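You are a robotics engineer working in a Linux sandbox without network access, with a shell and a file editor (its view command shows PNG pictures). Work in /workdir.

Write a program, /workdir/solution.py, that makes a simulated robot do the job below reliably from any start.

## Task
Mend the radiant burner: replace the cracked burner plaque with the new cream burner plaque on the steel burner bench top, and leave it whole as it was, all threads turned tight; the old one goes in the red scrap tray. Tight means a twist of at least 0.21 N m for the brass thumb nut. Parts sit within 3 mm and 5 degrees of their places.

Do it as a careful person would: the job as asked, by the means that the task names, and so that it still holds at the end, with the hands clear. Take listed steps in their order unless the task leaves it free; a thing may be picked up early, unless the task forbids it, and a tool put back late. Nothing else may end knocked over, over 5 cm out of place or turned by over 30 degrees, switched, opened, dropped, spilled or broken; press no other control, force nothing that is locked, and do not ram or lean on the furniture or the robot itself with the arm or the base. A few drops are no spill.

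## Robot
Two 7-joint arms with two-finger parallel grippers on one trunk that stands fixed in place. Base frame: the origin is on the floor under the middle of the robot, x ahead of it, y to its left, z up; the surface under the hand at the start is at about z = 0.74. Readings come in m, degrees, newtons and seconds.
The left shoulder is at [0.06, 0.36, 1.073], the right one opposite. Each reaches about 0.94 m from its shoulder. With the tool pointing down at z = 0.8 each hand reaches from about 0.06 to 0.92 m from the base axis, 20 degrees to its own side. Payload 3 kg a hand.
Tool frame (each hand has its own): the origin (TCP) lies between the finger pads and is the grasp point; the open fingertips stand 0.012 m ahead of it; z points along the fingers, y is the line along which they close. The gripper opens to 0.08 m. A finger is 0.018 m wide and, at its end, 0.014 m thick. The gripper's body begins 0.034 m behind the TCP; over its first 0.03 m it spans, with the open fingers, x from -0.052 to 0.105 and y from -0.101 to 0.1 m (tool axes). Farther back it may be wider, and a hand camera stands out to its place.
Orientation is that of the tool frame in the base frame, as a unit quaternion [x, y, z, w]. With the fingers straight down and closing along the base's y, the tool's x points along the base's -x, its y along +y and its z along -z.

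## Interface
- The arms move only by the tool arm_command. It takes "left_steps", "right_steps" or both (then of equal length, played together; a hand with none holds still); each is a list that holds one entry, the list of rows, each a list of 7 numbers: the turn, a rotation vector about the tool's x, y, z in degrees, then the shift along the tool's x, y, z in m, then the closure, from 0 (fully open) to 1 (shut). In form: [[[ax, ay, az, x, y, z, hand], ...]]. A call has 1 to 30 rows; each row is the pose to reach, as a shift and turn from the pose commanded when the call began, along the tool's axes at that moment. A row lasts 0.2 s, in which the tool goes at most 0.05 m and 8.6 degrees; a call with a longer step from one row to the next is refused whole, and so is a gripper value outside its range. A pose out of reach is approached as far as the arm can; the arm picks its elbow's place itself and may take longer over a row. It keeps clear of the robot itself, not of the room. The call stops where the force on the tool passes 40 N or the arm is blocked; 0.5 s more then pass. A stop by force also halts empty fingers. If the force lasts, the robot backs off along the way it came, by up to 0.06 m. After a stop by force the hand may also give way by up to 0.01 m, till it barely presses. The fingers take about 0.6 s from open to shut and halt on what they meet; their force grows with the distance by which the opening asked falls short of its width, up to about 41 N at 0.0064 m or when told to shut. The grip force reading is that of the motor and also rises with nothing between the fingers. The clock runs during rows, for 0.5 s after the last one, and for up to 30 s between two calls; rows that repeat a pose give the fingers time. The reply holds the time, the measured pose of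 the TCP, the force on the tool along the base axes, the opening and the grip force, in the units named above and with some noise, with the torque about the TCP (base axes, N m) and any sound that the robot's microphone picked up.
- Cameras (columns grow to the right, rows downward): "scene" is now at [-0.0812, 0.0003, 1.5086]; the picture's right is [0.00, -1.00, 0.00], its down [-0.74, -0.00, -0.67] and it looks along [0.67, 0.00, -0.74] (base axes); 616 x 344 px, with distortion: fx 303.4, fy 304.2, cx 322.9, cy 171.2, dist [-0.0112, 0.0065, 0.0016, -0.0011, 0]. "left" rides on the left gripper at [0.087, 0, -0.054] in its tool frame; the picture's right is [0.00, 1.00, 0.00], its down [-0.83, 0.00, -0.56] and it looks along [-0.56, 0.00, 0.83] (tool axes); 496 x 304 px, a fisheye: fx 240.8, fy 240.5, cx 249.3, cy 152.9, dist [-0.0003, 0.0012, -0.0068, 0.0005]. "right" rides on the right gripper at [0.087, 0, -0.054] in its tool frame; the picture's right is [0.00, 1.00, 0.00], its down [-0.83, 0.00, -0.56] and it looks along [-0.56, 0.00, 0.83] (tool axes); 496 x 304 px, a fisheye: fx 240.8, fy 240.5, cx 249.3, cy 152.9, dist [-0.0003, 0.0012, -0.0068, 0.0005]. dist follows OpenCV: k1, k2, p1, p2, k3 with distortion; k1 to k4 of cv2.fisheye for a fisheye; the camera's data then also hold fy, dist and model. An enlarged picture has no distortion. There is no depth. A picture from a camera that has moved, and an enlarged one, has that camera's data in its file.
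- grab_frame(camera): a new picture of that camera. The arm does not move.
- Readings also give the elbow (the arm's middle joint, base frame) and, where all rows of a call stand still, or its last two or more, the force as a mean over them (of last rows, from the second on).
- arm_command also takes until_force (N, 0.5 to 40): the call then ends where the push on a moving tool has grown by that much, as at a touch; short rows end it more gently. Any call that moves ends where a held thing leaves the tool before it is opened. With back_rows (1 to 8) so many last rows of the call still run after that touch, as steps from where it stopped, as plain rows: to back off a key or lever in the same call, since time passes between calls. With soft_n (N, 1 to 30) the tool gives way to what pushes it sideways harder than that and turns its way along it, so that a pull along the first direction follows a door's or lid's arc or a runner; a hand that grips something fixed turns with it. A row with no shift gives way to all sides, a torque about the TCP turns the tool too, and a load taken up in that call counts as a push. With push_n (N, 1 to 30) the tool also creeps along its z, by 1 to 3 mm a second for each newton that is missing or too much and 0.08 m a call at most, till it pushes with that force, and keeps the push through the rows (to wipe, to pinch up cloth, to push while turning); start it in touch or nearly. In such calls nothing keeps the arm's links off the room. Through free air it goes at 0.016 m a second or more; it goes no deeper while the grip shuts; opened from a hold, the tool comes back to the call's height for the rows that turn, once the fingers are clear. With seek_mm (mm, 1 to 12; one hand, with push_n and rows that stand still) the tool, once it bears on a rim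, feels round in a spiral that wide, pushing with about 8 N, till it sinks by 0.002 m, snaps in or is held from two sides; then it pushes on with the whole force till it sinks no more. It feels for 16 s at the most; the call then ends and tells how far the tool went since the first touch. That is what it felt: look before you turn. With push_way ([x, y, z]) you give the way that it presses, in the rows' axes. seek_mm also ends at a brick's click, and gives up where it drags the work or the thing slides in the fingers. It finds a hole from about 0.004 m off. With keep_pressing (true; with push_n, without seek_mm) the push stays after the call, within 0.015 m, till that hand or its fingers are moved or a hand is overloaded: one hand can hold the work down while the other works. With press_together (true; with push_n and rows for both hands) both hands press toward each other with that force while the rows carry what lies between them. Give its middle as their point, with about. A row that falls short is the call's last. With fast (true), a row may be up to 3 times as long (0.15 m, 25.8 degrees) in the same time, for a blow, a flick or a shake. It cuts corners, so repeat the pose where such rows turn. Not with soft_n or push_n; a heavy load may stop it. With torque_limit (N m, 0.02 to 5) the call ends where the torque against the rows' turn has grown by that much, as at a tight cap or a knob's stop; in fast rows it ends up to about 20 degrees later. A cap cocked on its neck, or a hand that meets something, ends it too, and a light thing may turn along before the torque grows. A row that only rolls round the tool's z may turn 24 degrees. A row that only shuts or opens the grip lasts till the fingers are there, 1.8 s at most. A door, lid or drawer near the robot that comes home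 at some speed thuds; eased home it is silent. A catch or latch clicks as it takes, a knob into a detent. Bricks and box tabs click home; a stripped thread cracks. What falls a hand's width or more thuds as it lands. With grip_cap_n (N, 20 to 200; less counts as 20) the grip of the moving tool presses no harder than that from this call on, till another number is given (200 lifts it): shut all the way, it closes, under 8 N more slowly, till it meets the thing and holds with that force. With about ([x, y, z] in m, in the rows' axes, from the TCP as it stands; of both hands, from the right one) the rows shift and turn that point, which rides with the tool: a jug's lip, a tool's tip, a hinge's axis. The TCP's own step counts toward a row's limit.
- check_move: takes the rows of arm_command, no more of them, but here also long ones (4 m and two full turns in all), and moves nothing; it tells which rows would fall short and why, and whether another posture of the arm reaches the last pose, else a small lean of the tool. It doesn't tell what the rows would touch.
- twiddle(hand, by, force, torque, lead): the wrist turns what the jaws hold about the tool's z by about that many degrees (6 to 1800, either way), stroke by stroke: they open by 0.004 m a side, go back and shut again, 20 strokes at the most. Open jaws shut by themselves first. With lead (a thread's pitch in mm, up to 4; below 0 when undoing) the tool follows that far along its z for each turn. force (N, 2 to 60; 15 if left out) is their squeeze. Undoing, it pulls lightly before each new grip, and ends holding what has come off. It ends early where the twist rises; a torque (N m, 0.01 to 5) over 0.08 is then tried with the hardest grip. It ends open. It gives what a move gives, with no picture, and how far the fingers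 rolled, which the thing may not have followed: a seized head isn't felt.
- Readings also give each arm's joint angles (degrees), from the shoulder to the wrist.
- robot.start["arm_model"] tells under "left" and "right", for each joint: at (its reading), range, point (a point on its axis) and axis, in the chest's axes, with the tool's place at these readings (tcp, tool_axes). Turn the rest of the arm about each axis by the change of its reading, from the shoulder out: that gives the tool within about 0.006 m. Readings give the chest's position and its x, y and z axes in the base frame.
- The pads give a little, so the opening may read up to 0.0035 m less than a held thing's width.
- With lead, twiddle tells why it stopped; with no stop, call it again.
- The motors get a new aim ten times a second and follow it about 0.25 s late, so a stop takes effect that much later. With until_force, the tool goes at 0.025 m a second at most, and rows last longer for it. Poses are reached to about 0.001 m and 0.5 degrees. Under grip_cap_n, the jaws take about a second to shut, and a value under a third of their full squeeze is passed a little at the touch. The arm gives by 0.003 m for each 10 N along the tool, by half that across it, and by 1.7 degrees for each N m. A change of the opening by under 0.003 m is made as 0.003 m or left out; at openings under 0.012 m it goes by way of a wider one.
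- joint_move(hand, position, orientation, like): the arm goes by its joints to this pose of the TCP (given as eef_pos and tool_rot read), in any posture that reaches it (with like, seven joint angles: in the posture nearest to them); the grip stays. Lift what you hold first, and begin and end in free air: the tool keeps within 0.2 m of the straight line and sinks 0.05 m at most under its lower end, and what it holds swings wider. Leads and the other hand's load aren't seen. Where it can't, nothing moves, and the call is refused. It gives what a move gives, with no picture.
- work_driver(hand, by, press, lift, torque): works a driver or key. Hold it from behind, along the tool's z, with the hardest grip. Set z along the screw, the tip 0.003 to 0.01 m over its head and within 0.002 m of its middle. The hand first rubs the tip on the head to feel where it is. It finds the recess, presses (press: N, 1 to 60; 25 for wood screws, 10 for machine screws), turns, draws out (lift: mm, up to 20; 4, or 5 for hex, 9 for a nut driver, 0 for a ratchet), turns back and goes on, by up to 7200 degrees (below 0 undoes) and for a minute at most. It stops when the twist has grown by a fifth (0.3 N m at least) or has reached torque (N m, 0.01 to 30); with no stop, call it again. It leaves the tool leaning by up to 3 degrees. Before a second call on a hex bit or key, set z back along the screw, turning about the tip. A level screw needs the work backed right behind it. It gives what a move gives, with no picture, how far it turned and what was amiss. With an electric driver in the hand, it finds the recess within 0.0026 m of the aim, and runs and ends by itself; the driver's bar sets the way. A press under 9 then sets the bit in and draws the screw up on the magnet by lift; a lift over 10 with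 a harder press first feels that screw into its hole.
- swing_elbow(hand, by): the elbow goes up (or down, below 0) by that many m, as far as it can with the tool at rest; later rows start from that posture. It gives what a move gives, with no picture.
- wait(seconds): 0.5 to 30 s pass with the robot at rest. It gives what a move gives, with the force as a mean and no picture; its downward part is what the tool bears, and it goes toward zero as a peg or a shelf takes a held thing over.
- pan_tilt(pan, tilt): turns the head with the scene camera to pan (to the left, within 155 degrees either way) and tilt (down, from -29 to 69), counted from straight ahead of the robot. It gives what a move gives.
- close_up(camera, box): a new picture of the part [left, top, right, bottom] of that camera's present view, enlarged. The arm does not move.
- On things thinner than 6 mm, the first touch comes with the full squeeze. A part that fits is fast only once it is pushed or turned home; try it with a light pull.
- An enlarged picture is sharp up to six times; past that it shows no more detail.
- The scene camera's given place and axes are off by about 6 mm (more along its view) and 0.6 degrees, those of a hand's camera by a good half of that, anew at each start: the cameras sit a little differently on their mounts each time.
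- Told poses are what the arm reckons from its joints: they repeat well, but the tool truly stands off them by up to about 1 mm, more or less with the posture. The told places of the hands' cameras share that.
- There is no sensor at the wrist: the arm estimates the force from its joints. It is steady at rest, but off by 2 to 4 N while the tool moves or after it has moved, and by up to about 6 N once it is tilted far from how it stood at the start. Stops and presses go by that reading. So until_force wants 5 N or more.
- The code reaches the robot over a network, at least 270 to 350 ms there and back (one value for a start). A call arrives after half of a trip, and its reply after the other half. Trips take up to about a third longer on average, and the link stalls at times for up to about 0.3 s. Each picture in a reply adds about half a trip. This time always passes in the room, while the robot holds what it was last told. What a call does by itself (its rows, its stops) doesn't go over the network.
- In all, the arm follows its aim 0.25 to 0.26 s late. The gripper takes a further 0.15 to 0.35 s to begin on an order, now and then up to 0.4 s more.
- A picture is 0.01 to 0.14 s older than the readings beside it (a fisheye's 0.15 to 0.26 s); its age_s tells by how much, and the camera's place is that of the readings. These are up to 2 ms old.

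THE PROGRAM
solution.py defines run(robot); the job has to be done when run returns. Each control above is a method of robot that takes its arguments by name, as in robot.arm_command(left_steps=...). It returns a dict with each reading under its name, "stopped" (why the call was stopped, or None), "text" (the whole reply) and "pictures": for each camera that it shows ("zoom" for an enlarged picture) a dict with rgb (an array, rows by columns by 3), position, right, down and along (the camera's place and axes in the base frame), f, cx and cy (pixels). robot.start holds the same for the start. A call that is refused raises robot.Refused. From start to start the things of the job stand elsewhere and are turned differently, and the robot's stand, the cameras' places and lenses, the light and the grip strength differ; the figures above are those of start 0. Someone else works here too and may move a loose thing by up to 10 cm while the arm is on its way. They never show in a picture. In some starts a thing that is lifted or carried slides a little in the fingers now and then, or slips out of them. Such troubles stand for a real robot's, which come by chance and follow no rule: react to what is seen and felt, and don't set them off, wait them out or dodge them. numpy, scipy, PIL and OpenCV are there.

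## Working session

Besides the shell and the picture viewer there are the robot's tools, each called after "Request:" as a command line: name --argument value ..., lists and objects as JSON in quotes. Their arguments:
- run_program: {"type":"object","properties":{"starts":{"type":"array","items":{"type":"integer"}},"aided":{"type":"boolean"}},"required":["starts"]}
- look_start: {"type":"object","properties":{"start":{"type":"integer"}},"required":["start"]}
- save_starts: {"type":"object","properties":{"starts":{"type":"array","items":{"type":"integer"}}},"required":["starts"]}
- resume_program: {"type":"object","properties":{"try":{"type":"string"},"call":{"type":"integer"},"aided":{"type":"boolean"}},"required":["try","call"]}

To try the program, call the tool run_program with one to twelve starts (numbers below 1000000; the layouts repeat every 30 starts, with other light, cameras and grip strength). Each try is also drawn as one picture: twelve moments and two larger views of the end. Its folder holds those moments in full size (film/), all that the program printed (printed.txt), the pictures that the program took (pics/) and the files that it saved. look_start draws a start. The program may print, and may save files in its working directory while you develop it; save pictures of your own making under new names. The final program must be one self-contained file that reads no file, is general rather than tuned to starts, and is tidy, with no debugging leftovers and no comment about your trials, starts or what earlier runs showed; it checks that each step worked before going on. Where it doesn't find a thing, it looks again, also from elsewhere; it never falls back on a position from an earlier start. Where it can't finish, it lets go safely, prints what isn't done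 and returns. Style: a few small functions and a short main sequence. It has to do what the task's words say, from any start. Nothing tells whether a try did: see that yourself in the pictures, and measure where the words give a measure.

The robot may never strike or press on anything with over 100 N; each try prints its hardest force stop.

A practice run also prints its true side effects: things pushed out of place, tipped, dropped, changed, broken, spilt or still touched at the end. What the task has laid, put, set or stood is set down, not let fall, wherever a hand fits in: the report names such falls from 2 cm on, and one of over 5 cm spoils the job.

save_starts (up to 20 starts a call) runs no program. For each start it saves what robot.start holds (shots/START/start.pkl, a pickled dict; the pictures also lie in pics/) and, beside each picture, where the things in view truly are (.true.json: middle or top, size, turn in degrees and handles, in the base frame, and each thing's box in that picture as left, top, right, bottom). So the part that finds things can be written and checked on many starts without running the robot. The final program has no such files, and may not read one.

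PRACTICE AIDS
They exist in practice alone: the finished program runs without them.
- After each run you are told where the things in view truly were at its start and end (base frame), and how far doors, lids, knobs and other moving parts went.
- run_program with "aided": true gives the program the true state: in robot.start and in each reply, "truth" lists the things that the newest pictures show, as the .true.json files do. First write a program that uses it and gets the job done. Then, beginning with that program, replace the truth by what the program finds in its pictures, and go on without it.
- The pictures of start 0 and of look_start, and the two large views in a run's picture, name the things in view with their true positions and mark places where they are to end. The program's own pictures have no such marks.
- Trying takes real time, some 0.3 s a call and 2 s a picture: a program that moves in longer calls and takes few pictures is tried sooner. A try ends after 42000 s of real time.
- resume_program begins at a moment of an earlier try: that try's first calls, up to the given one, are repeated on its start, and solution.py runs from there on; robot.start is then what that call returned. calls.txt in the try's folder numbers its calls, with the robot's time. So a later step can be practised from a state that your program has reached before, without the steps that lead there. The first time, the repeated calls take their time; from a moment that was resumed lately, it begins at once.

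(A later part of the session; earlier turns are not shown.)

Request:
run_program --starts '[30,31,33,35,36,38,39,40,41,42,43,45]' --aided true

```text
start 30: the program ran to its end; ended at 498 s after 260 calls; force stops 0; side effects: rb body was pushed out of place; picture: runs/016_start30/film.png
truly, at the start (base frame, m): cream burner plaque middle [0.725, 0.234, 0.789], turned -90.0 degrees; cream burner plaque middle [0.725, 0.14, 0.789], turned -90.0 degrees; cream burner plaque middle [0.559, -0.143, 0.749], turned 106.0 degrees; plaque clamp frame middle [0.725, 0.14, 0.813], turned -90.0 degrees; brass thumb nut middle [0.725, 0.302, 0.811], turned -90.0 degrees; brass thumb nut middle [0.725, -0.022, 0.811], turned -90.0 degrees; cracked burner plaque middle [0.725, 0.046, 0.789], turned -90.0 degrees; red scrap tray top [0.522, 0.165, 0.744], turned 45.0 degrees; red scrap tray middle [0.522, 0.165, 0.756], turned 45.0 degrees; radiant burner body middle [0.725, 0.176, 0.778], turned -90.0 degrees
truly, at the end (base frame, m): cream burner plaque middle [0.509, -0.539, 0.789], turned -168.0 degrees; cream burner plaque middle [0.418, -0.559, 0.789], turned -168.0 degrees; cream burner plaque middle [0.657, -0.129, 0.749], turned 105.0 degrees; plaque clamp frame middle [0.724, 0.142, 0.755], turned -90.0 degrees; brass thumb nut middle [0.726, 0.302, 0.753], turned -88.0 degrees; brass thumb nut middle [0.725, -0.022, 0.753], turned -96.0 degrees; cracked burner plaque middle [0.523, 0.165, 0.753], turned -44.0 degrees; red scrap tray top [0.522, 0.165, 0.744], turned 45.0 degrees; radiant burner body middle [0.453, -0.552, 0.778], turned -168.0 degrees; red scrap tray middle [0.522, 0.165, 0.756], turned 45.0 degrees

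start 31: the program ran to its end; ended at 478 s after 258 calls; force stops 0; side effects: none; picture: runs/016_start31/film.png
truly, at the start (base frame, m): cream burner plaque middle [0.625, 0.234, 0.789], turned -90.0 degrees; cream burner plaque middle [0.625, 0.14, 0.789], turned -90.0 degrees; cream burner plaque middle [0.36, -0.155, 0.749], turned -104.0 degrees; plaque clamp frame middle [0.625, 0.14, 0.813], turned -90.0 degrees; brass thumb nut middle [0.625, 0.302, 0.811], turned -90.0 degrees; brass thumb nut middle [0.625, -0.022, 0.811], turned -90.0 degrees; cracked burner plaque middle [0.625, 0.046, 0.789], turned -90.0 degrees; red scrap tray top [0.443, 0.126, 0.744], turned 165.0 degrees; radiant burner body middle [0.625, 0.176, 0.778], turned -90.0 degrees; red scrap tray middle [0.443, 0.126, 0.756], turned 165.0 degrees; leaflet middle [0.843, 0.133, 0.873], turned -92.0 degrees
truly, at the end (base frame, m): cream burner plaque middle [0.625, 0.234, 0.789], turned -90.0 degrees; cream burner plaque middle [0.625, 0.14, 0.789], turned -90.0 degrees; cream burner plaque middle [0.625, 0.046, 0.789], turned -89.0 degrees; plaque clamp frame middle [0.626, 0.14, 0.813], turned -90.0 degrees; brass thumb nut middle [0.625, 0.302, 0.817], turned -83.0 degrees; brass thumb nut middle [0.626, -0.022, 0.817], turned -102.0 degrees; cracked burner plaque middle [0.444, 0.127, 0.753], turned -105.0 degrees; red scrap tray top [0.443, 0.126, 0.744], turned 165.0 degrees

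start 33: the program ran to its end; ended at 493 s after 255 calls; force stops 0; side effects: none; picture: runs/016_start33/film.png
truly, at the start (base frame, m): cream burner plaque middle [0.625, 0.134, 0.789], turned -90.0 degrees; cream burner plaque middle [0.625, 0.04, 0.789], turned -90.0 degrees; cream burner plaque middle [0.445, 0.088, 0.749], turned 123.0 degrees; plaque clamp frame middle [0.625, 0.04, 0.813], turned -90.0 degrees; brass thumb nut middle [0.625, 0.202, 0.811], turned -90.0 degrees; brass thumb nut middle [0.625, -0.122, 0.811], turned -90.0 degrees; cracked burner plaque middle [0.625, -0.054, 0.789], turned -90.0 degrees; red scrap tray top [0.653, -0.309, 0.744], turned -98.0 degrees; red scrap tray middle [0.653, -0.309, 0.756], turned -98.0 degrees; radiant burner body middle [0.625, 0.076, 0.778], turned -90.0 degrees; leaflet middle [0.876, -0.069, 0.873], turned -82.0 degrees
truly, at the end (base frame, m): cream burner plaque middle [0.625, 0.134, 0.789], turned -90.0 degrees; cream burner plaque middle [0.625, 0.04, 0.789], turned -90.0 degrees; cream burner plaque middle [0.625, -0.055, 0.789], turned 89.0 degrees; plaque clamp frame middle [0.625, 0.04, 0.813], turned -90.0 degrees; brass thumb nut middle [0.625, 0.202, 0.817], turned -88.0 degrees; brass thumb nut middle [0.625, -0.122, 0.817], turned -87.0 degrees; cracked burner plaque middle [0.642, -0.172, 0.767], turned 173.0 degrees; red scrap tray top [0.653, -0.309, 0.744], turned -98.0 degrees; red scrap tray middle [0.653, -0.309, 0.756], turned -98.0 degrees

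start 35: the program ran to its end; ended at 482 s after 256 calls; force stops 0; side effects: none; picture: runs/016_start35/film.png
truly, at the start (base frame, m): cream burner plaque middle [0.625, 0.284, 0.789], turned -90.0 degrees; cream burner plaque middle [0.625, 0.19, 0.789], turned -90.0 degrees; cream burner plaque middle [0.492, 0.004, 0.749], turned -48.0 degrees; plaque clamp frame middle [0.625, 0.19, 0.813], turned -90.0 degrees; brass thumb nut middle [0.625, 0.352, 0.811], turned -90.0 degrees; brass thumb nut middle [0.625, 0.028, 0.811], turned -90.0 degrees; cracked burner plaque middle [0.625, 0.096, 0.789], turned -90.0 degrees; red scrap tray top [0.778, -0.018, 0.744], turned -100.0 degrees; radiant burner body middle [0.625, 0.226, 0.778], turned -90.0 degrees; red scrap tray middle [0.778, -0.018, 0.756], turned -100.0 degrees; leaflet middle [0.864, 0.305, 0.873], turned -84.0 degrees
truly, at the end (base frame, m): cream burner plaque middle [0.625, 0.284, 0.789], turned -90.0 degrees; cream burner plaque middle [0.625, 0.19, 0.789], turned -90.0 degrees; cream burner plaque middle [0.624, 0.097, 0.789], turned -90.0 degrees; plaque clamp frame middle [0.625, 0.19, 0.813], turned -90.0 degrees; brass thumb nut middle [0.625, 0.352, 0.817], turned -86.0 degrees; brass thumb nut middle [0.625, 0.028, 0.817], turned -87.0 degrees; cracked burner plaque middle [0.779, -0.019, 0.753], turned 170.0 degrees; red scrap tray top [0.778, -0.018, 0.744], turned -100.0 degrees

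start 36: the program ran to its end; ended at 562 s after 261 calls; force stops 5, the hardest at 66 N; side effects: rb body was pushed out of place; picture: runs/016_start36/film.png
truly, at the start (base frame, m): cream burner plaque middle [0.725, 0.184, 0.789], turned -90.0 degrees; cream burner plaque middle [0.725, 0.09, 0.789], turned -90.0 degrees; cream burner plaque middle [0.555, -0.082, 0.749], turned 149.0 degrees; plaque clamp frame middle [0.725, 0.09, 0.813], turned -90.0 degrees; brass thumb nut middle [0.725, 0.252, 0.811], turned -90.0 degrees; brass thumb nut middle [0.725, -0.072, 0.811], turned -90.0 degrees; cracked burner plaque middle [0.725, -0.004, 0.789], turned -90.0 degrees; red scrap tray top [0.739, -0.26, 0.744], turned -74.0 degrees; red scrap tray middle [0.739, -0.26, 0.756], turned -74.0 degrees; radiant burner body middle [0.725, 0.126, 0.778], turned -90.0 degrees
truly, at the end (base frame, m): cream burner plaque middle [0.789, -0.002, 0.793], turned -178.0 degrees; cream burner plaque middle [0.696, -0.007, 0.793], turned -178.0 degrees; cream burner plaque middle [0.559, -0.101, 0.749], turned 156.0 degrees; plaque clamp frame middle [0.726, 0.106, 0.755], turned -90.0 degrees; brass thumb nut middle [0.726, 0.253, 0.753], turned -88.0 degrees; brass thumb nut middle [0.59, 0.043, 0.754], turned -178.0 degrees; cracked burner plaque middle [0.927, -0.381, 0.753], turned 165.0 degrees; red scrap tray top [0.926, -0.387, 0.744], turned -106.0 degrees

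start 38: the program ran to its end; ended at 484 s after 261 calls; force stops 0; side effects: rb body was pushed out of place; picture: runs/016_start38/film.png
truly, at the start (base frame, m): cream burner plaque middle [0.675, 0.234, 0.789], turned -90.0 degrees; cream burner plaque middle [0.675, 0.14, 0.789], turned -90.0 degrees; cream burner plaque middle [0.545, 0.174, 0.749], turned -78.0 degrees; plaque clamp frame middle [0.675, 0.14, 0.813], turned -90.0 degrees; brass thumb nut middle [0.675, 0.302, 0.811], turned -90.0 degrees; brass thumb nut middle [0.675, -0.022, 0.811], turned -90.0 degrees; cracked burner plaque middle [0.675, 0.046, 0.789], turned -90.0 degrees; red scrap tray top [0.621, -0.169, 0.744], turned -104.0 degrees; red scrap tray middle [0.621, -0.169, 0.756], turned -104.0 degrees; radiant burner body middle [0.675, 0.176, 0.778], turned -90.0 degrees
truly, at the end (base frame, m): cream burner plaque middle [0.497, -0.507, 0.789], turned 173.0 degrees; cream burner plaque middle [0.404, -0.496, 0.789], turned 173.0 degrees; cream burner plaque middle [0.545, 0.174, 0.749], turned -77.0 degrees; plaque clamp frame middle [0.671, 0.14, 0.755], turned -90.0 degrees; brass thumb nut middle [0.674, 0.3, 0.753], turned -87.0 degrees; brass thumb nut middle [0.676, -0.023, 0.753], turned -80.0 degrees; cracked burner plaque middle [0.569, -0.225, 0.753], turned 139.0 degrees; red scrap tray top [0.563, -0.227, 0.744], turned -133.0 degrees; radiant burner body middle [0.439, -0.499, 0.778], turned 173.0 degrees; red scrap tray middle [0.563, -0.227, 0.756], turned -133.0 degrees

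start 39: the program ran to its end; ended at 481 s after 260 calls; force stops 0; side effects: none; picture: runs/016_start39/film.png
truly, at the start (base frame, m): cream burner plaque middle [0.725, 0.134, 0.789], turned -90.0 degrees; cream burner plaque middle [0.725, 0.04, 0.789], turned -90.0 degrees; cream burner plaque middle [0.604, 0.145, 0.749], turned -154.0 degrees; plaque clamp frame middle [0.725, 0.04, 0.813], turned -90.0 degrees; brass thumb nut middle [0.725, 0.202, 0.811], turned -90.0 degrees; brass thumb nut middle [0.725, -0.122, 0.811], turned -90.0 degrees; cracked burner plaque middle [0.725, -0.054, 0.789], turned -90.0 degrees; red scrap tray top [0.771, -0.29, 0.744], turned -113.0 degrees; red scrap tray middle [0.771, -0.29, 0.756], turned -113.0 degrees; radiant burner body middle [0.725, 0.076, 0.778], turned -90.0 degrees
truly, at the end (base frame, m): cream burner plaque middle [0.725, 0.134, 0.789], turned -90.0 degrees; cream burner plaque middle [0.725, 0.04, 0.789], turned -90.0 degrees; cream burner plaque middle [0.725, -0.053, 0.789], turned -90.0 degrees; plaque clamp frame middle [0.725, 0.039, 0.813], turned -90.0 degrees; brass thumb nut middle [0.725, 0.202, 0.817], turned -89.0 degrees; brass thumb nut middle [0.725, -0.122, 0.817], turned -87.0 degrees; cracked burner plaque middle [0.771, -0.29, 0.753], turned 157.0 degrees; red scrap tray top [0.771, -0.29, 0.744], turned -113.0 degrees

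start 40: the program ran to its end; ended at 535 s after 261 calls; force stops 7, the hardest at 129 N; side effects: rb body was pushed out of place; picture: runs/016_start40/film.png
truly, at the start (base frame, m): cream burner plaque middle [0.675, 0.084, 0.789], turned -90.0 degrees; cream burner plaque middle [0.675, -0.01, 0.789], turned -90.0 degrees; cream burner plaque middle [0.437, -0.295, 0.749], turned -154.0 degrees; plaque clamp frame middle [0.675, -0.01, 0.813], turned -90.0 degrees; brass thumb nut middle [0.675, 0.152, 0.811], turned -90.0 degrees; brass thumb nut middle [0.675, -0.172, 0.811], turned -90.0 degrees; cracked burner plaque middle [0.675, -0.104, 0.789], turned -90.0 degrees; red scrap tray top [0.779, -0.331, 0.744], turned -81.0 degrees; radiant burner body middle [0.675, 0.026, 0.778], turned -90.0 degrees; leaflet middle [0.853, -0.01, 0.873], turned -84.0 degrees; red scrap tray middle [0.779, -0.331, 0.756], turned -81.0 degrees
truly, at the end (base frame, m): cream burner plaque middle [0.805, -0.227, 0.793], turned 166.0 degrees; cream burner plaque middle [0.714, -0.204, 0.798], turned 167.0 degrees; cream burner plaque middle [0.359, -0.242, 0.749], turned -152.0 degrees; plaque clamp frame middle [0.467, 0.009, 0.755], turned -90.0 degrees; brass thumb nut middle [0.675, 0.152, 0.749], turned -88.0 degrees; brass thumb nut middle [0.543, -0.167, 0.749], turned 147.0 degrees; cracked burner plaque middle [1.012, -0.263, 0.753], turned 173.0 degrees; red scrap tray top [1.013, -0.275, 0.744], turned -90.0 degrees

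start 41: the program ran to its end; ended at 507 s after 264 calls; force stops 5, the hardest at 99 N; side effects: none; picture: runs/016_start41/film.png
truly, at the start (base frame, m): cream burner plaque middle [0.675, 0.284, 0.789], turned -90.0 degrees; cream burner plaque middle [0.675, 0.19, 0.789], turned -90.0 degrees; cream burner plaque middle [0.526, 0.26, 0.749], turned -28.0 degrees; plaque clamp frame middle [0.675, 0.19, 0.813], turned -90.0 degrees; brass thumb nut middle [0.675, 0.352, 0.811], turned -90.0 degrees; brass thumb nut middle [0.675, 0.028, 0.811], turned -90.0 degrees; cracked burner plaque middle [0.675, 0.096, 0.789], turned -90.0 degrees; red scrap tray top [0.593, -0.134, 0.744], turned 18.0 degrees; red scrap tray middle [0.593, -0.134, 0.756], turned 18.0 degrees; radiant burner body middle [0.675, 0.226, 0.778], turned -90.0 degrees
truly, at the end (base frame, m): cream burner plaque middle [0.676, 0.303, 0.789], turned -91.0 degrees; cream burner plaque middle [0.673, 0.209, 0.789], turned -91.0 degrees; cream burner plaque middle [0.672, 0.115, 0.807], turned 87.0 degrees; plaque clamp frame middle [0.691, 0.192, 0.828], turned -81.0 degrees; brass thumb nut middle [0.589, 0.362, 0.749], turned -100.0 degrees; brass thumb nut middle [0.634, -0.049, 0.754], turned -43.0 degrees; cracked burner plaque middle [0.673, 0.115, 0.789], turned -91.0 degrees; red scrap tray top [0.596, -0.139, 0.744], turned 17.0 degrees

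start 42: the program ran to its end; ended at 501 s after 257 calls; force stops 2, the hardest at 55 N; side effects: none; picture: runs/016_start42/film.png
truly, at the start (base frame, m): cream burner plaque middle [0.625, 0.234, 0.789], turned -90.0 degrees; cream burner plaque middle [0.625, 0.14, 0.789], turned -90.0 degrees; cream burner plaque middle [0.463, 0.134, 0.749], turned -64.0 degrees; plaque clamp frame middle [0.625, 0.14, 0.813], turned -90.0 degrees; brass thumb nut middle [0.625, 0.302, 0.811], turned -90.0 degrees; brass thumb nut middle [0.625, -0.022, 0.811], turned -90.0 degrees; cracked burner plaque middle [0.625, 0.046, 0.789], turned -90.0 degrees; red scrap tray top [0.636, -0.167, 0.744], turned -121.0 degrees; red scrap tray middle [0.636, -0.167, 0.756], turned -121.0 degrees; radiant burner body middle [0.625, 0.176, 0.778], turned -90.0 degrees; leaflet middle [0.892, 0.016, 0.873], turned -96.0 degrees
truly, at the end (base frame, m): cream burner plaque middle [0.625, 0.234, 0.789], turned -90.0 degrees; cream burner plaque middle [0.625, 0.14, 0.789], turned -90.0 degrees; cream burner plaque middle [0.625, 0.046, 0.789], turned -90.0 degrees; plaque clamp frame middle [0.625, 0.14, 0.813], turned -90.0 degrees; brass thumb nut middle [0.625, 0.302, 0.817], turned -87.0 degrees; brass thumb nut middle [0.457, 0.061, 0.749], turned 150.0 degrees; cracked burner plaque middle [0.636, -0.167, 0.753], turned 149.0 degrees; red scrap tray top [0.636, -0.167, 0.744], turned -121.0 degrees

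start 43: the program crashed; ended at 136 s after 60 calls; force stops 0; side effects: none; picture: runs/016_start43/film.png
truly, at the start (base frame, m): cream burner plaque middle [0.725, 0.084, 0.789], turned -90.0 degrees; cream burner plaque middle [0.725, -0.01, 0.789], turned -90.0 degrees; cream burner plaque middle [0.58, -0.077, 0.749], turned 18.0 degrees; plaque clamp frame middle [0.725, -0.01, 0.813], turned -90.0 degrees; brass thumb nut middle [0.725, 0.152, 0.811], turned -90.0 degrees; brass thumb nut middle [0.725, -0.172, 0.811], turned -90.0 degrees; cracked burner plaque middle [0.725, -0.104, 0.789], turned -90.0 degrees; red scrap tray top [0.83, -0.356, 0.744], turned -113.0 degrees; radiant burner body middle [0.725, 0.026, 0.778], turned -90.0 degrees; leaflet middle [0.964, 0.1, 0.873], turned -77.0 degrees
truly, at the end (base frame, m): cream burner plaque middle [0.725, 0.084, 0.789], turned -90.0 degrees; cream burner plaque middle [0.725, -0.01, 0.789], turned -90.0 degrees; cream burner plaque middle [0.58, -0.077, 0.749], turned 18.0 degrees; plaque clamp frame middle [0.725, -0.01, 0.814], turned -90.0 degrees; brass thumb nut middle [0.725, 0.152, 0.811], turned -90.0 degrees; brass thumb nut middle [0.725, -0.172, 0.817], turned 107.0 degrees; cracked burner plaque middle [0.725, -0.104, 0.789], turned -90.0 degrees; red scrap tray top [0.83, -0.356, 0.744], turned -113.0 degrees; radiant burner body middle [0.725, 0.026, 0.778], turned -90.0 degrees; red scrap tray middle [0.83, -0.356, 0.756], turned -113.0 degrees
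Traceback (most recent call last):
  File "solution.py", line 165, in run
    down(H, xy, 0.755); H.held = None; H.grip(0.4); H.go([*xy, 0.80]); shot(H, k + '_bench', aim(H, T[k][0], 0.03))
                                                                       ~~~~^^^^^^^^^^^^^^^^^^^^^^^^^^^^^^^^^^^^^^^^
  File "solution.py", line 97, in shot
    r = rb.grab_frame(camera=cam) if box is None else rb.close_up(camera=cam, box=box)
                                                      ~~~~~~~~~~~^^^^^^^^^^^^^^^^^^^^^
Refused: 314 is not a number from 0 to 304

start 45: the program ran to its end; ended at 501 s after 264 calls; force stops 0; side effects: rb body was pushed out of place; picture: runs/016_start45/film.png
truly, at the start (base frame, m): cream burner plaque middle [0.725, 0.134, 0.789], turned -90.0 degrees; cream burner plaque middle [0.725, 0.04, 0.789], turned -90.0 degrees; cream burner plaque middle [0.546, -0.274, 0.749], turned 1.0 degrees; plaque clamp frame middle [0.725, 0.04, 0.813], turned -90.0 degrees; brass thumb nut middle [0.725, 0.202, 0.811], turned -90.0 degrees; brass thumb nut middle [0.725, -0.122, 0.811], turned -90.0 degrees; cracked burner plaque middle [0.725, -0.054, 0.789], turned -90.0 degrees; red scrap tray top [0.808, -0.297, 0.744], turned -70.0 degrees; red scrap tray middle [0.808, -0.297, 0.756], turned -70.0 degrees; radiant burner body middle [0.725, 0.076, 0.778], turned -90.0 degrees; leaflet middle [0.915, 0.137, 0.873], turned -95.0 degrees
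truly, at the end (base frame, m): cream burner plaque middle [0.737, 0.048, 0.793], turned -92.0 degrees; cream burner plaque middle [0.742, -0.046, 0.789], turned -92.0 degrees; cream burner plaque middle [0.647, -0.074, 0.749], turned 103.0 degrees; plaque clamp frame middle [0.741, 0.037, 0.817], turned -94.0 degrees; brass thumb nut middle [0.731, 0.202, 0.817], turned -85.0 degrees; brass thumb nut middle [0.726, -0.124, 0.816], turned 35.0 degrees; cracked burner plaque middle [0.808, -0.297, 0.753], turned -160.0 degrees; red scrap tray top [0.808, -0.297, 0.744], turned -70.0 degrees
```

```bash
cd /workdir; for d in runs/016*; do echo $d; grep -E "\|" $d/log.txt | grep -v "changed by as much" | cut -c1-230; done | head -60
```

```text
runs/016_start30
        | heard: thud
runs/016_start31
        | stopped in row 6 (right hand): the held thing left the tool; the commanded pose is now the measured one
        | the right tool went since the first touch: [0.0, 0.0, -0.0002]
        | stopped in row 3 (right hand): it sank and bears again, or is held from two sides; the commanded pose is now the measured one
runs/016_start33
        | stopped in row 6 (right hand): the held thing left the tool; the commanded pose is now the measured one
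        | the right tool went since the first touch: [-0.0016, -0.0009, -0.0068]
        | stopped in row 3 (right hand): it sank and bears again, or is held from two sides; the commanded pose is now the measured one
runs/016_start35
runs/016_start36
        | stopped in row 3 (right hand): the held thing left the tool; the commanded pose is now the measured one
        | stopped in row 2 (right hand): the force on the tool passed its limit at 49 N (the readings are from after the stop); the commanded pose is now the measured one
        | stopped in row 2 (right hand): the force on the tool passed its limit at 66 N (the readings are from after the stop); the commanded pose is now the measured one
        | stopped in row 2 (right hand): the force on the tool passed its limit at 64 N (the readings are from after the stop); the commanded pose is now the measured one
        | stopped in row 2 (right hand): the force on the tool passed its limit at 51 N (the readings are from after the stop); the commanded pose is now the measured one
        | stopped in row 2 (right hand): the force on the tool passed its limit at 49 N (the readings are from after the stop); the commanded pose is now the measured one
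runs/016_start38
        | stopped in row 3 (right hand): the held thing left the tool; the commanded pose is now the measured one
runs/016_start39
runs/016_start40
        | stopped in row 3 (left hand): the held thing left the tool; the commanded pose is now the measured one
        | stopped in row 12 (right hand): the force on the tool passed its limit at 49 N (the readings are from after the stop); the commanded pose is now the measured one
        | stopped in row 2 (right hand): the force on the tool passed its limit at 129 N (the readings are from after the stop); the commanded pose is now the measured one
        | stopped in row 2 (right hand): the force on the tool passed its limit at 54 N (the readings are from after the stop); the commanded pose is now the measured one
        | stopped in row 2 (right hand): the force on the tool passed its limit at 48 N (the readings are from after the stop); the commanded pose is now the measured one
        | stopped in row 2 (right hand): the force on the tool passed its limit at 50 N (the readings are from after the stop); the commanded pose is now the measured one
        | stopped in row 2 (right hand): the force on the tool passed its limit at 54 N (the readings are from after the stop); the commanded pose is now the measured one
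        | stopped in row 6 (right hand): the force on the tool passed its limit at 50 N (the readings are from after the stop); the commanded pose is now the measured one
        | stopped in row 3 (right hand): the held thing left the tool; the commanded pose is now the measured one
runs/016_start41
        | stopped in row 5 (left hand): the force on the tool passed its limit at 40 N (the readings are from after the stop); the commanded pose is now the measured one
        | stopped in row 3 (left hand): the held thing left the tool; the commanded pose is now the measured one
        | stopped in row 1 (right hand): the force on the tool passed its limit at 40 N (the readings are from after the stop); the commanded pose is now the measured one
        | the right tool went since the first touch: [-0.0026, 0.0011, 0.0]
        | stopped in row 2 (left hand): the force on the tool passed its limit at 99 N (the readings are from after the stop); the commanded pose is now the measured one
        | stopped in row 1 (left hand): the force on the tool passed its limit at 40 N (the readings are from after the stop); the commanded pose is now the measured one
        | stopped in row 1 (left hand): the force on the tool passed its limit at 62 N (the readings are from after the stop); the commanded pose is now the measured one
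        | stopped in row 3 (left hand): the held thing left the tool; the commanded pose is now the measured one
runs/016_start42
        | stopped in row 3 (right hand): the force on the tool passed its limit at 40 N (the readings are from after the stop); the commanded pose is now the measured one
        | stopped in row 1 (right hand): the force on the tool passed its limit at 55 N (the readings are from after the stop); the commanded pose is now the measured one
runs/016_start43
        | stopped in row 6 (right hand): the held thing left the tool; the commanded pose is now the measured one
runs/016_start45
        | heard: thud
        | stopped in row 6 (right hand): the held thing left the tool; the commanded pose is now the measured one
        | stopped in row 12 (right hand): the held thing left the tool; the commanded pose is now the measured one
```

```bash
cd /workdir; ls; cat pre.py; cat base.py; cat ex.py
```

```text
base.py
ex.py
mont.py
o1.py
pics
pk.py
pre.py
runs
shots
solution.py
start0
tab.py
import builtins
def print(*a, **k):
    with open('log.txt', 'a') as f: builtins.print(*a, file=f, **k)
import numpy as np, cv2
from scipy.spatial.transform import Rotation as Rot

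DOWN = Rot.from_quat([0, 1, 0, 0])
def attitude(yaw, lean=(0, 0)):
    return Rot.from_rotvec([lean[0], lean[1], 0], degrees=True) * Rot.from_euler('z', yaw, degrees=True) * DOWN

class Hand:
    def __init__(s, robot, side):
        s.r, s.side = robot, side
        s.yaw = 0.0
        s.read(robot.start)
        j7 = robot.start[side + '_joint angles'][6]
        guess = 30 - j7 if side == 'right' else j7 - 15
        s.yaw = guess + (s.yaw - guess + 180) % 360 - 180
        s.g = 1.0 if robot.start[side + '_finger_force'] > 5 else max(0, 1 - s.width / 0.08)
    def read(s, r):
        s.last = r
        s.p = np.array(r[s.side + '_eef_pos']); s.R = Rot.from_quat(r[s.side + '_tool_rot'])
        s.width = r[s.side + '_width']
        z = s.R.apply([0, 0, 1]); ax = np.cross([0, 0, -1], z)
        s.lean = np.degrees(np.arcsin(np.linalg.norm(ax))) * ax[:2] / (np.linalg.norm(ax) + 1e-12)
        x = (Rot.from_rotvec([*s.lean, 0], degrees=True).inv() * s.R).apply([-1, 0, 0])
        s.yaw += (np.degrees(np.arctan2(x[1], x[0])) - s.yaw + 180) % 360 - 180
    def send(s, rows, tag='', **kw):
        r = s.r.arm_command(**{s.side + '_steps': [[list(map(float, q)) for q in rows]]}, **kw)
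        s.read(r); s.show(tag + ' ' + str(kw or ''))
        return r
    def go(s, p=None, yaw=None, lean=(0, 0), g=None, step=0.04, hold=0, **kw):
        p = s.p if p is None else np.array(p, float); yaw = s.yaw if yaw is None else yaw
        lean = np.array(lean, float)
        s.g = s.g if g is None else g
        while True:
            n = max(1, int(np.ceil(max(np.linalg.norm(p - s.p) / step, (abs(yaw - s.yaw) + np.linalg.norm(lean - s.lean)) / 8))))
            rows = []
            for k in range(1, min(n, 20) + 1):
                t = k / n
                R = attitude(s.yaw + t * (yaw - s.yaw), s.lean + t * (lean - s.lean))
                rows.append([*(s.R.inv() * R).as_rotvec(degrees=True), *s.R.inv().apply(t * (p - s.p)), s.g])
            r = s.send(rows + [rows[-1]] * hold, 'go %s %.0f' % (np.round(p, 4), yaw), **kw)
            if n <= 20 or r['stopped']: return r
    def at(s, p, yaw=None, lean=(0, 0), **kw):
        yaw = s.yaw if yaw is None else yaw
        s.go(p, yaw, lean, **kw)
        for _ in range(3):
            if np.linalg.norm(s.p - p) < 0.0004 and abs(s.yaw - yaw) < 0.3 and np.linalg.norm(s.lean - lean) < 0.3: break
            s.go(p, yaw, lean)
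    def grip(s, g, **kw):
        s.g = g
        return s.send([[0, 0, 0, 0, 0, 0, g]] * 2, 'grip', **kw)
    def show(s, tag=''):
        r = s.last; k = s.side
        print('%6.1f %s %s -> %s yaw %.1f lean %s w %.4f ff %.0f F %s Tz %.2f J %s' % (r['clock'], k[0], tag, s.p, s.yaw, np.round(s.lean, 1), s.width, r[k + '_finger_force'], r[k + '_contact_force'], r[k + '_wrist_torque'][2], [round(a) for a in r[k + '_joint angles']]))
        for l in r['text'].split('\n'):
            if not l.startswith(('chest', 'head', 'left_', 'right_', 'clock', 'left joints', 'right joints', 'stops so')): print('        |', l)
    def tw(s, **kw):
        s.read(s.r.twiddle(hand=s.side, **kw)); s.show('twiddle ' + str(kw)); s.g = 1 - s.width / 0.08
        return s.last

def tr(r, *keys):
    print('        T', '; '.join('%s %s %s %s' % (t['name'].split()[-1], t.get('centre'), t.get('yaw'), t.get('tilt')) for t in r.get('truth', []) if any(k in t['name'] for k in keys)))
import pickle
SH = {'right': np.array([0.06, -0.36]), 'left': np.array([0.06, 0.36])}
def stroke(H, sign, span=168, step=24, lead=0.001, **kw):
    n = int(round(span / step))
    rise = sign * lead * span / 360
    rows = [[0, 0, 0, 0, 0, 0, 1]]
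    rows += [[0, 0, sign * span * k / n, 0, 0, rise * k / n, 1] for k in range(1, n + 1)]
    rows += [[0, 0, sign * span, 0, 0, rise, 1], [0, 0, sign * span, 0, 0, rise, 0.52]]
    rows += [[0, 0, sign * span * k / n, 0, 0, rise, 0.52] for k in range(n - 1, -1, -1)]
    H.g = 0.52
    sh, H.show = H.show, lambda t='': None
    r = H.send(rows, 'stroke', **kw)
    H.show = sh
    if r['stopped']: H.show()
    return r

class W:
    things = {}
    n = 0
def note(r):
    for t in r.get('truth', []):
        if 'centre' not in t: continue
        k = t['name']; c = np.array(t['centre'])
        if 'cream' in k:
            if c[2] > 0.78 and abs(c[0] - W.things.get('bx', c[0])) < 0.01 and c[1] > W.things.get('by', -9) - 0.03: continue
            k = 'new'
        elif 'nut' in k: k = 'nutL' if c[1] > W.things.get('by', 0.09) else 'nutR'
        else: k = {'cracked burner plaque': 'old', 'plaque clamp frame': 'frame', 'red scrap tray': 'tray'}.get(k, k)
        W.things[k] = (c, t['yaw'], t['tilt'])
def shot(H, tag, box=None):
    cam = H.side if isinstance(H, Hand) else 'scene'
    rb = H.r if isinstance(H, Hand) else H
    r = rb.grab_frame(camera=cam) if box is None else rb.close_up(camera=cam, box=box)
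    note(r); W.n += 1
    pic = list(r['pictures'].values())[0]
    pickle.dump(dict(pic=pic, truth=r.get('truth'), p=H.p if isinstance(H, Hand) else None, q=H.R.as_quat() if isinstance(H, Hand) else None, side=cam), open('d%03d_%s.pkl' % (W.n, tag), 'wb'))
def inhand(H, k):
    c, yaw, tilt = W.things[k]
    print('   INHAND', k, np.round(H.R.inv().apply(c - H.p) * 1000, 1), 'dyaw %.1f' % ((yaw - H.yaw + 90) % 180 - 90), 'tilt', tilt)
def pick_yaw(H, a, period=180):
    mid = 50 if H.side == 'right' else -50
    return mid + (a - mid + period / 2) % period - period / 2
def spot(H, near, half):
    best = None
    bx, by = W.things['bx'], W.things['by']
    for x in np.arange(bx - 0.36, bx - 0.125, 0.01):
        for y in np.arange(by - 0.4, by + 0.45, 0.01):
            ok = 0.3 < np.hypot(*(np.array([x, y]) - SH[H.side])) < 0.75
            for k, r in (('new', 0.12), ('tray', 0.14), ('nutL', 0.07), ('nutR', 0.07)):
                c = W.things[k][0]
                if c[2] < 0.79 and np.hypot(c[0] - x, max(0, abs(c[1] - y) - half)) < r: ok = False
            d = np.hypot(x - near[0], y - near[1])
            if ok and (best is None or d < best[0]): best = (d, x, y)
    return np.array(best[1:])
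def home(H):
    H.go([H.p[0], H.p[1], max(H.p[2], 0.88)])
    H.go([0.42, 0.52 if H.side == 'left' else -0.52, 1.0], 0)
def down(H, xy, z, f=7):
    H.at([*xy, z + 0.012]); H.go([*xy, z - 0.004], until_force=f, step=0.003)

def aim(H, pt, half):
    p0 = H.r.start['pictures'][H.side]
    R0 = Rot.from_quat(H.r.start[H.side + '_tool_rot'])
    v = R0.apply(H.R.inv().apply(np.array(pt) - H.p)) + H.r.start[H.side + '_eef_pos'] - p0['position']
    c = np.array([v @ p0['right'], v @ p0['down'], v @ p0['along']])
    rr = np.hypot(*c[:2]); px = c[:2] / rr * np.arctan2(rr, c[2]) * p0['f'] + [p0['cx'], p0['cy']]
    h = half / np.linalg.norm(c) * p0['f']
    hh, ww = p0['rgb'].shape[:2]
    return [int(max(0, px[0] - h)), int(max(0, px[1] - h)), int(min(ww, px[0] + h)), int(min(hh, px[1] + h))]
def watch(H):
    send = H.send
    H.held = None
    def f(*a, **k):
        r = send(*a, **k); note(r)
        if H.held: inhand(H, H.held)
        return r
    H.send = f
def run(robot):
    R = Hand(robot, 'right'); L = Hand(robot, 'left')
    home(R); home(L)
    robot.pan_tilt(pan=0, tilt=49)
    r = robot.grab_frame(camera='scene')
    c = [t['centre'] for t in r['truth'] if 'frame' in t['name']][0]
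    W.things['bx'], W.things['by'] = c[:2]
    shot(robot, 'scene'); shot(robot, 'scenez', [130, 70, 490, 270])
    T = W.things
    watch(R); watch(L)
    stud = {}
    for H, k, y0 in ((R, 'nutR', -45), (L, 'nutL', -123)):
        c = T[k][0]; stud[k] = c.copy()
        for dx, dy, z, yaw in ((-0.01, 0.05, 0.89, 0), (-0.01, -0.05, 0.89, 0), (0, 0, 0.90, y0 + 168), (0, 0, 0.90, y0), (0, 0, 0.845, y0 + 84), (0, 0, 0.845, y0 + 168), (0, 0, 0.845, y0)):
            H.go([c[0] + dx, c[1] + dy, z], yaw, g=0.3, hold=1); shot(H, k + '_cal', aim(H, c + [0, 0, 0.009], 0.03))
        H.at([c[0], c[1], 0.817]); shot(H, k + '_around', aim(H, c, 0.026))
        for i in range(14): stroke(H, -1)
        H.grip(1); H.held = k
        H.go(H.p + [0, 0, 0.022], until_force=8, step=0.004)
        shot(H, k + '_held', aim(H, T[k][0], 0.026))
        xy = spot(H, c, 0)
        H.go([*xy, H.p[2]], 0)
        H.at([*xy, 0.77]); shot(H, k + '_held', aim(H, H.p - [0, 0, 0.006], 0.026))
        down(H, xy, 0.755); H.held = None; H.grip(0.4); H.go([*xy, 0.80]); shot(H, k + '_bench', aim(H, T[k][0], 0.03))
        home(H)
    c = T['frame'][0]
    L.go([c[0], c[1], 0.9], -90); shot(L, 'frame_on'); L.at([c[0], c[1], 0.824]); L.grip(1); L.held = 'frame'; shot(L, 'frame_held', aim(L, L.p + [0, 0.047, -0.015], 0.04))
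    L.go([c[0], c[1], 0.85], step=0.005); shot(L, 'frame_held', aim(L, L.p + [0, 0.047, -0.015], 0.04))
    xy = spot(L, c, 0.18)
    L.go([*xy, 0.85]); L.go([*xy, 0.79]); shot(L, 'frame_held', aim(L, L.p + [0, 0.047, -0.015], 0.04))
    down(L, xy, 0.766); L.held = None; L.grip(0.4); L.go([*xy, 0.83])
    L.go([xy[0], xy[1], 0.92], 0); shot(L, 'frame_bench0')
    for sg in (-1, 1): shot(L, 'frame_end', aim(L, [xy[0], xy[1] + sg * 0.14, 0.744], 0.06))
    home(L)
    shot(robot, 'scenez', [130, 70, 490, 270])
    c = T['old'][0].copy(); pocket = c.copy()
    R.go([c[0], c[1], 0.88], 90, g=0.1); shot(R, 'old', aim(R, c, 0.06)); shot(R, 'mid', aim(R, c + [0, 0.094, 0.009], 0.055))
    R.at([c[0], c[1], 0.82]); R.go([c[0], c[1], 0.802], until_force=7, step=0.004); R.grip(1); R.held = 'old'
    R.go([c[0], c[1], 0.82], step=0.004); R.go([c[0], c[1], 0.85]); shot(R, 'old_held', aim(R, R.p + [0, -0.015, -0.004], 0.05))
    t, ty, _ = T['tray']
    R.go([t[0], t[1], 0.85], pick_yaw(R, ty + 90)); shot(R, 'old_tray')
    t, ty, _ = T['tray']
    R.go([t[0], t[1], 0.85], pick_yaw(R, ty + 90))
    down(R, t[:2], 0.766); R.held = None; R.grip(0.2); R.go([t[0], t[1], 0.88]); shot(R, 'tray')
    for i in range(2):
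        n, ny, _ = T['new']
        R.go([n[0], n[1], 0.88 - 0.04 * i], pick_yaw(R, ny)); shot(R, 'new', aim(R, n, 0.14 - 0.08 * i))
    n, ny, _ = T['new']
    R.at([n[0], n[1], 0.785]); R.go([n[0], n[1], 0.762], until_force=7, step=0.004); R.grip(1); R.held = 'new'
    R.go([n[0], n[1], 0.85])
    R.go([c[0], c[1], 0.85], 90); R.at([c[0], c[1], 0.825]); shot(R, 'new_held', aim(R, R.p + [0, -0.015, -0.004], 0.05))
    down(R, c[:2], 0.802); shot(R, 'new_held', aim(R, R.p + [0, -0.015, -0.004], 0.05))
    if R.p[2] > 0.804: R.send([[0, 0, 0, 0, 0, 0, 1]] * 3, 'seek', push_n=6, seek_mm=3); shot(R, 'new_held', aim(R, R.p + [0, -0.015, -0.004], 0.05))
    R.held = None; R.grip(0.1); R.go([c[0], c[1], 0.88]); shot(R, 'new_in', aim(R, c, 0.06))
    home(R)
    shot(robot, 'scenez', [130, 70, 490, 270])
    f, fy, _ = T['frame']
    L.go([f[0], f[1], 0.92], 0); shot(L, 'frame_bench0'); f, fy, _ = T['frame']
    L.go([f[0], f[1], 0.82], pick_yaw(L, fy))
    L.at([f[0], f[1], 0.766], pick_yaw(L, fy)); L.grip(1); L.held = 'frame'; L.go([f[0], f[1], 0.855])
    m = (stud['nutL'] + stud['nutR']) / 2
    L.go([m[0], m[1], 0.855], -90); L.at([m[0], m[1], 0.848]); shot(L, 'frame_held', aim(L, L.p + [0, 0.047, -0.015], 0.04))
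    L.go([m[0], m[1], 0.820], until_force=7, step=0.003); L.held = None; L.grip(0.4); L.go([m[0], m[1], 0.9]); shot(L, 'frame_on'); print(T['frame'])
    home(L)
    for H, k, y0 in ((R, 'nutR', 123), (L, 'nutL', 45)):
        c = stud[k]
        H.go([c[0], c[1], 0.86], 0, g=0.4); shot(H, 'stud', aim(H, c, 0.04))
        for i in range(2):
            n = T[k][0]
            H.go([n[0], n[1], 0.86 - 0.06 * i], 0); shot(H, k + '_bench', aim(H, n, 0.12 - 0.09 * i))
        n = T[k][0]
        H.at([n[0], n[1], 0.755]); H.grip(1); H.held = k; H.go([n[0], n[1], 0.845])
        H.go([c[0], c[1], 0.845], y0); H.at([c[0], c[1], 0.837]); shot(H, k + '_held', aim(H, H.p - [0, 0, 0.006], 0.026))
        H.go([c[0], c[1], 0.819], until_force=6, step=0.003)
        H.held = None
        H.grip(0.4); shot(H, k + '_onstud', aim(H, H.p - [0, 0, 0.006], 0.026)); H.go([c[0], c[1], 0.86])
        home(H)
```

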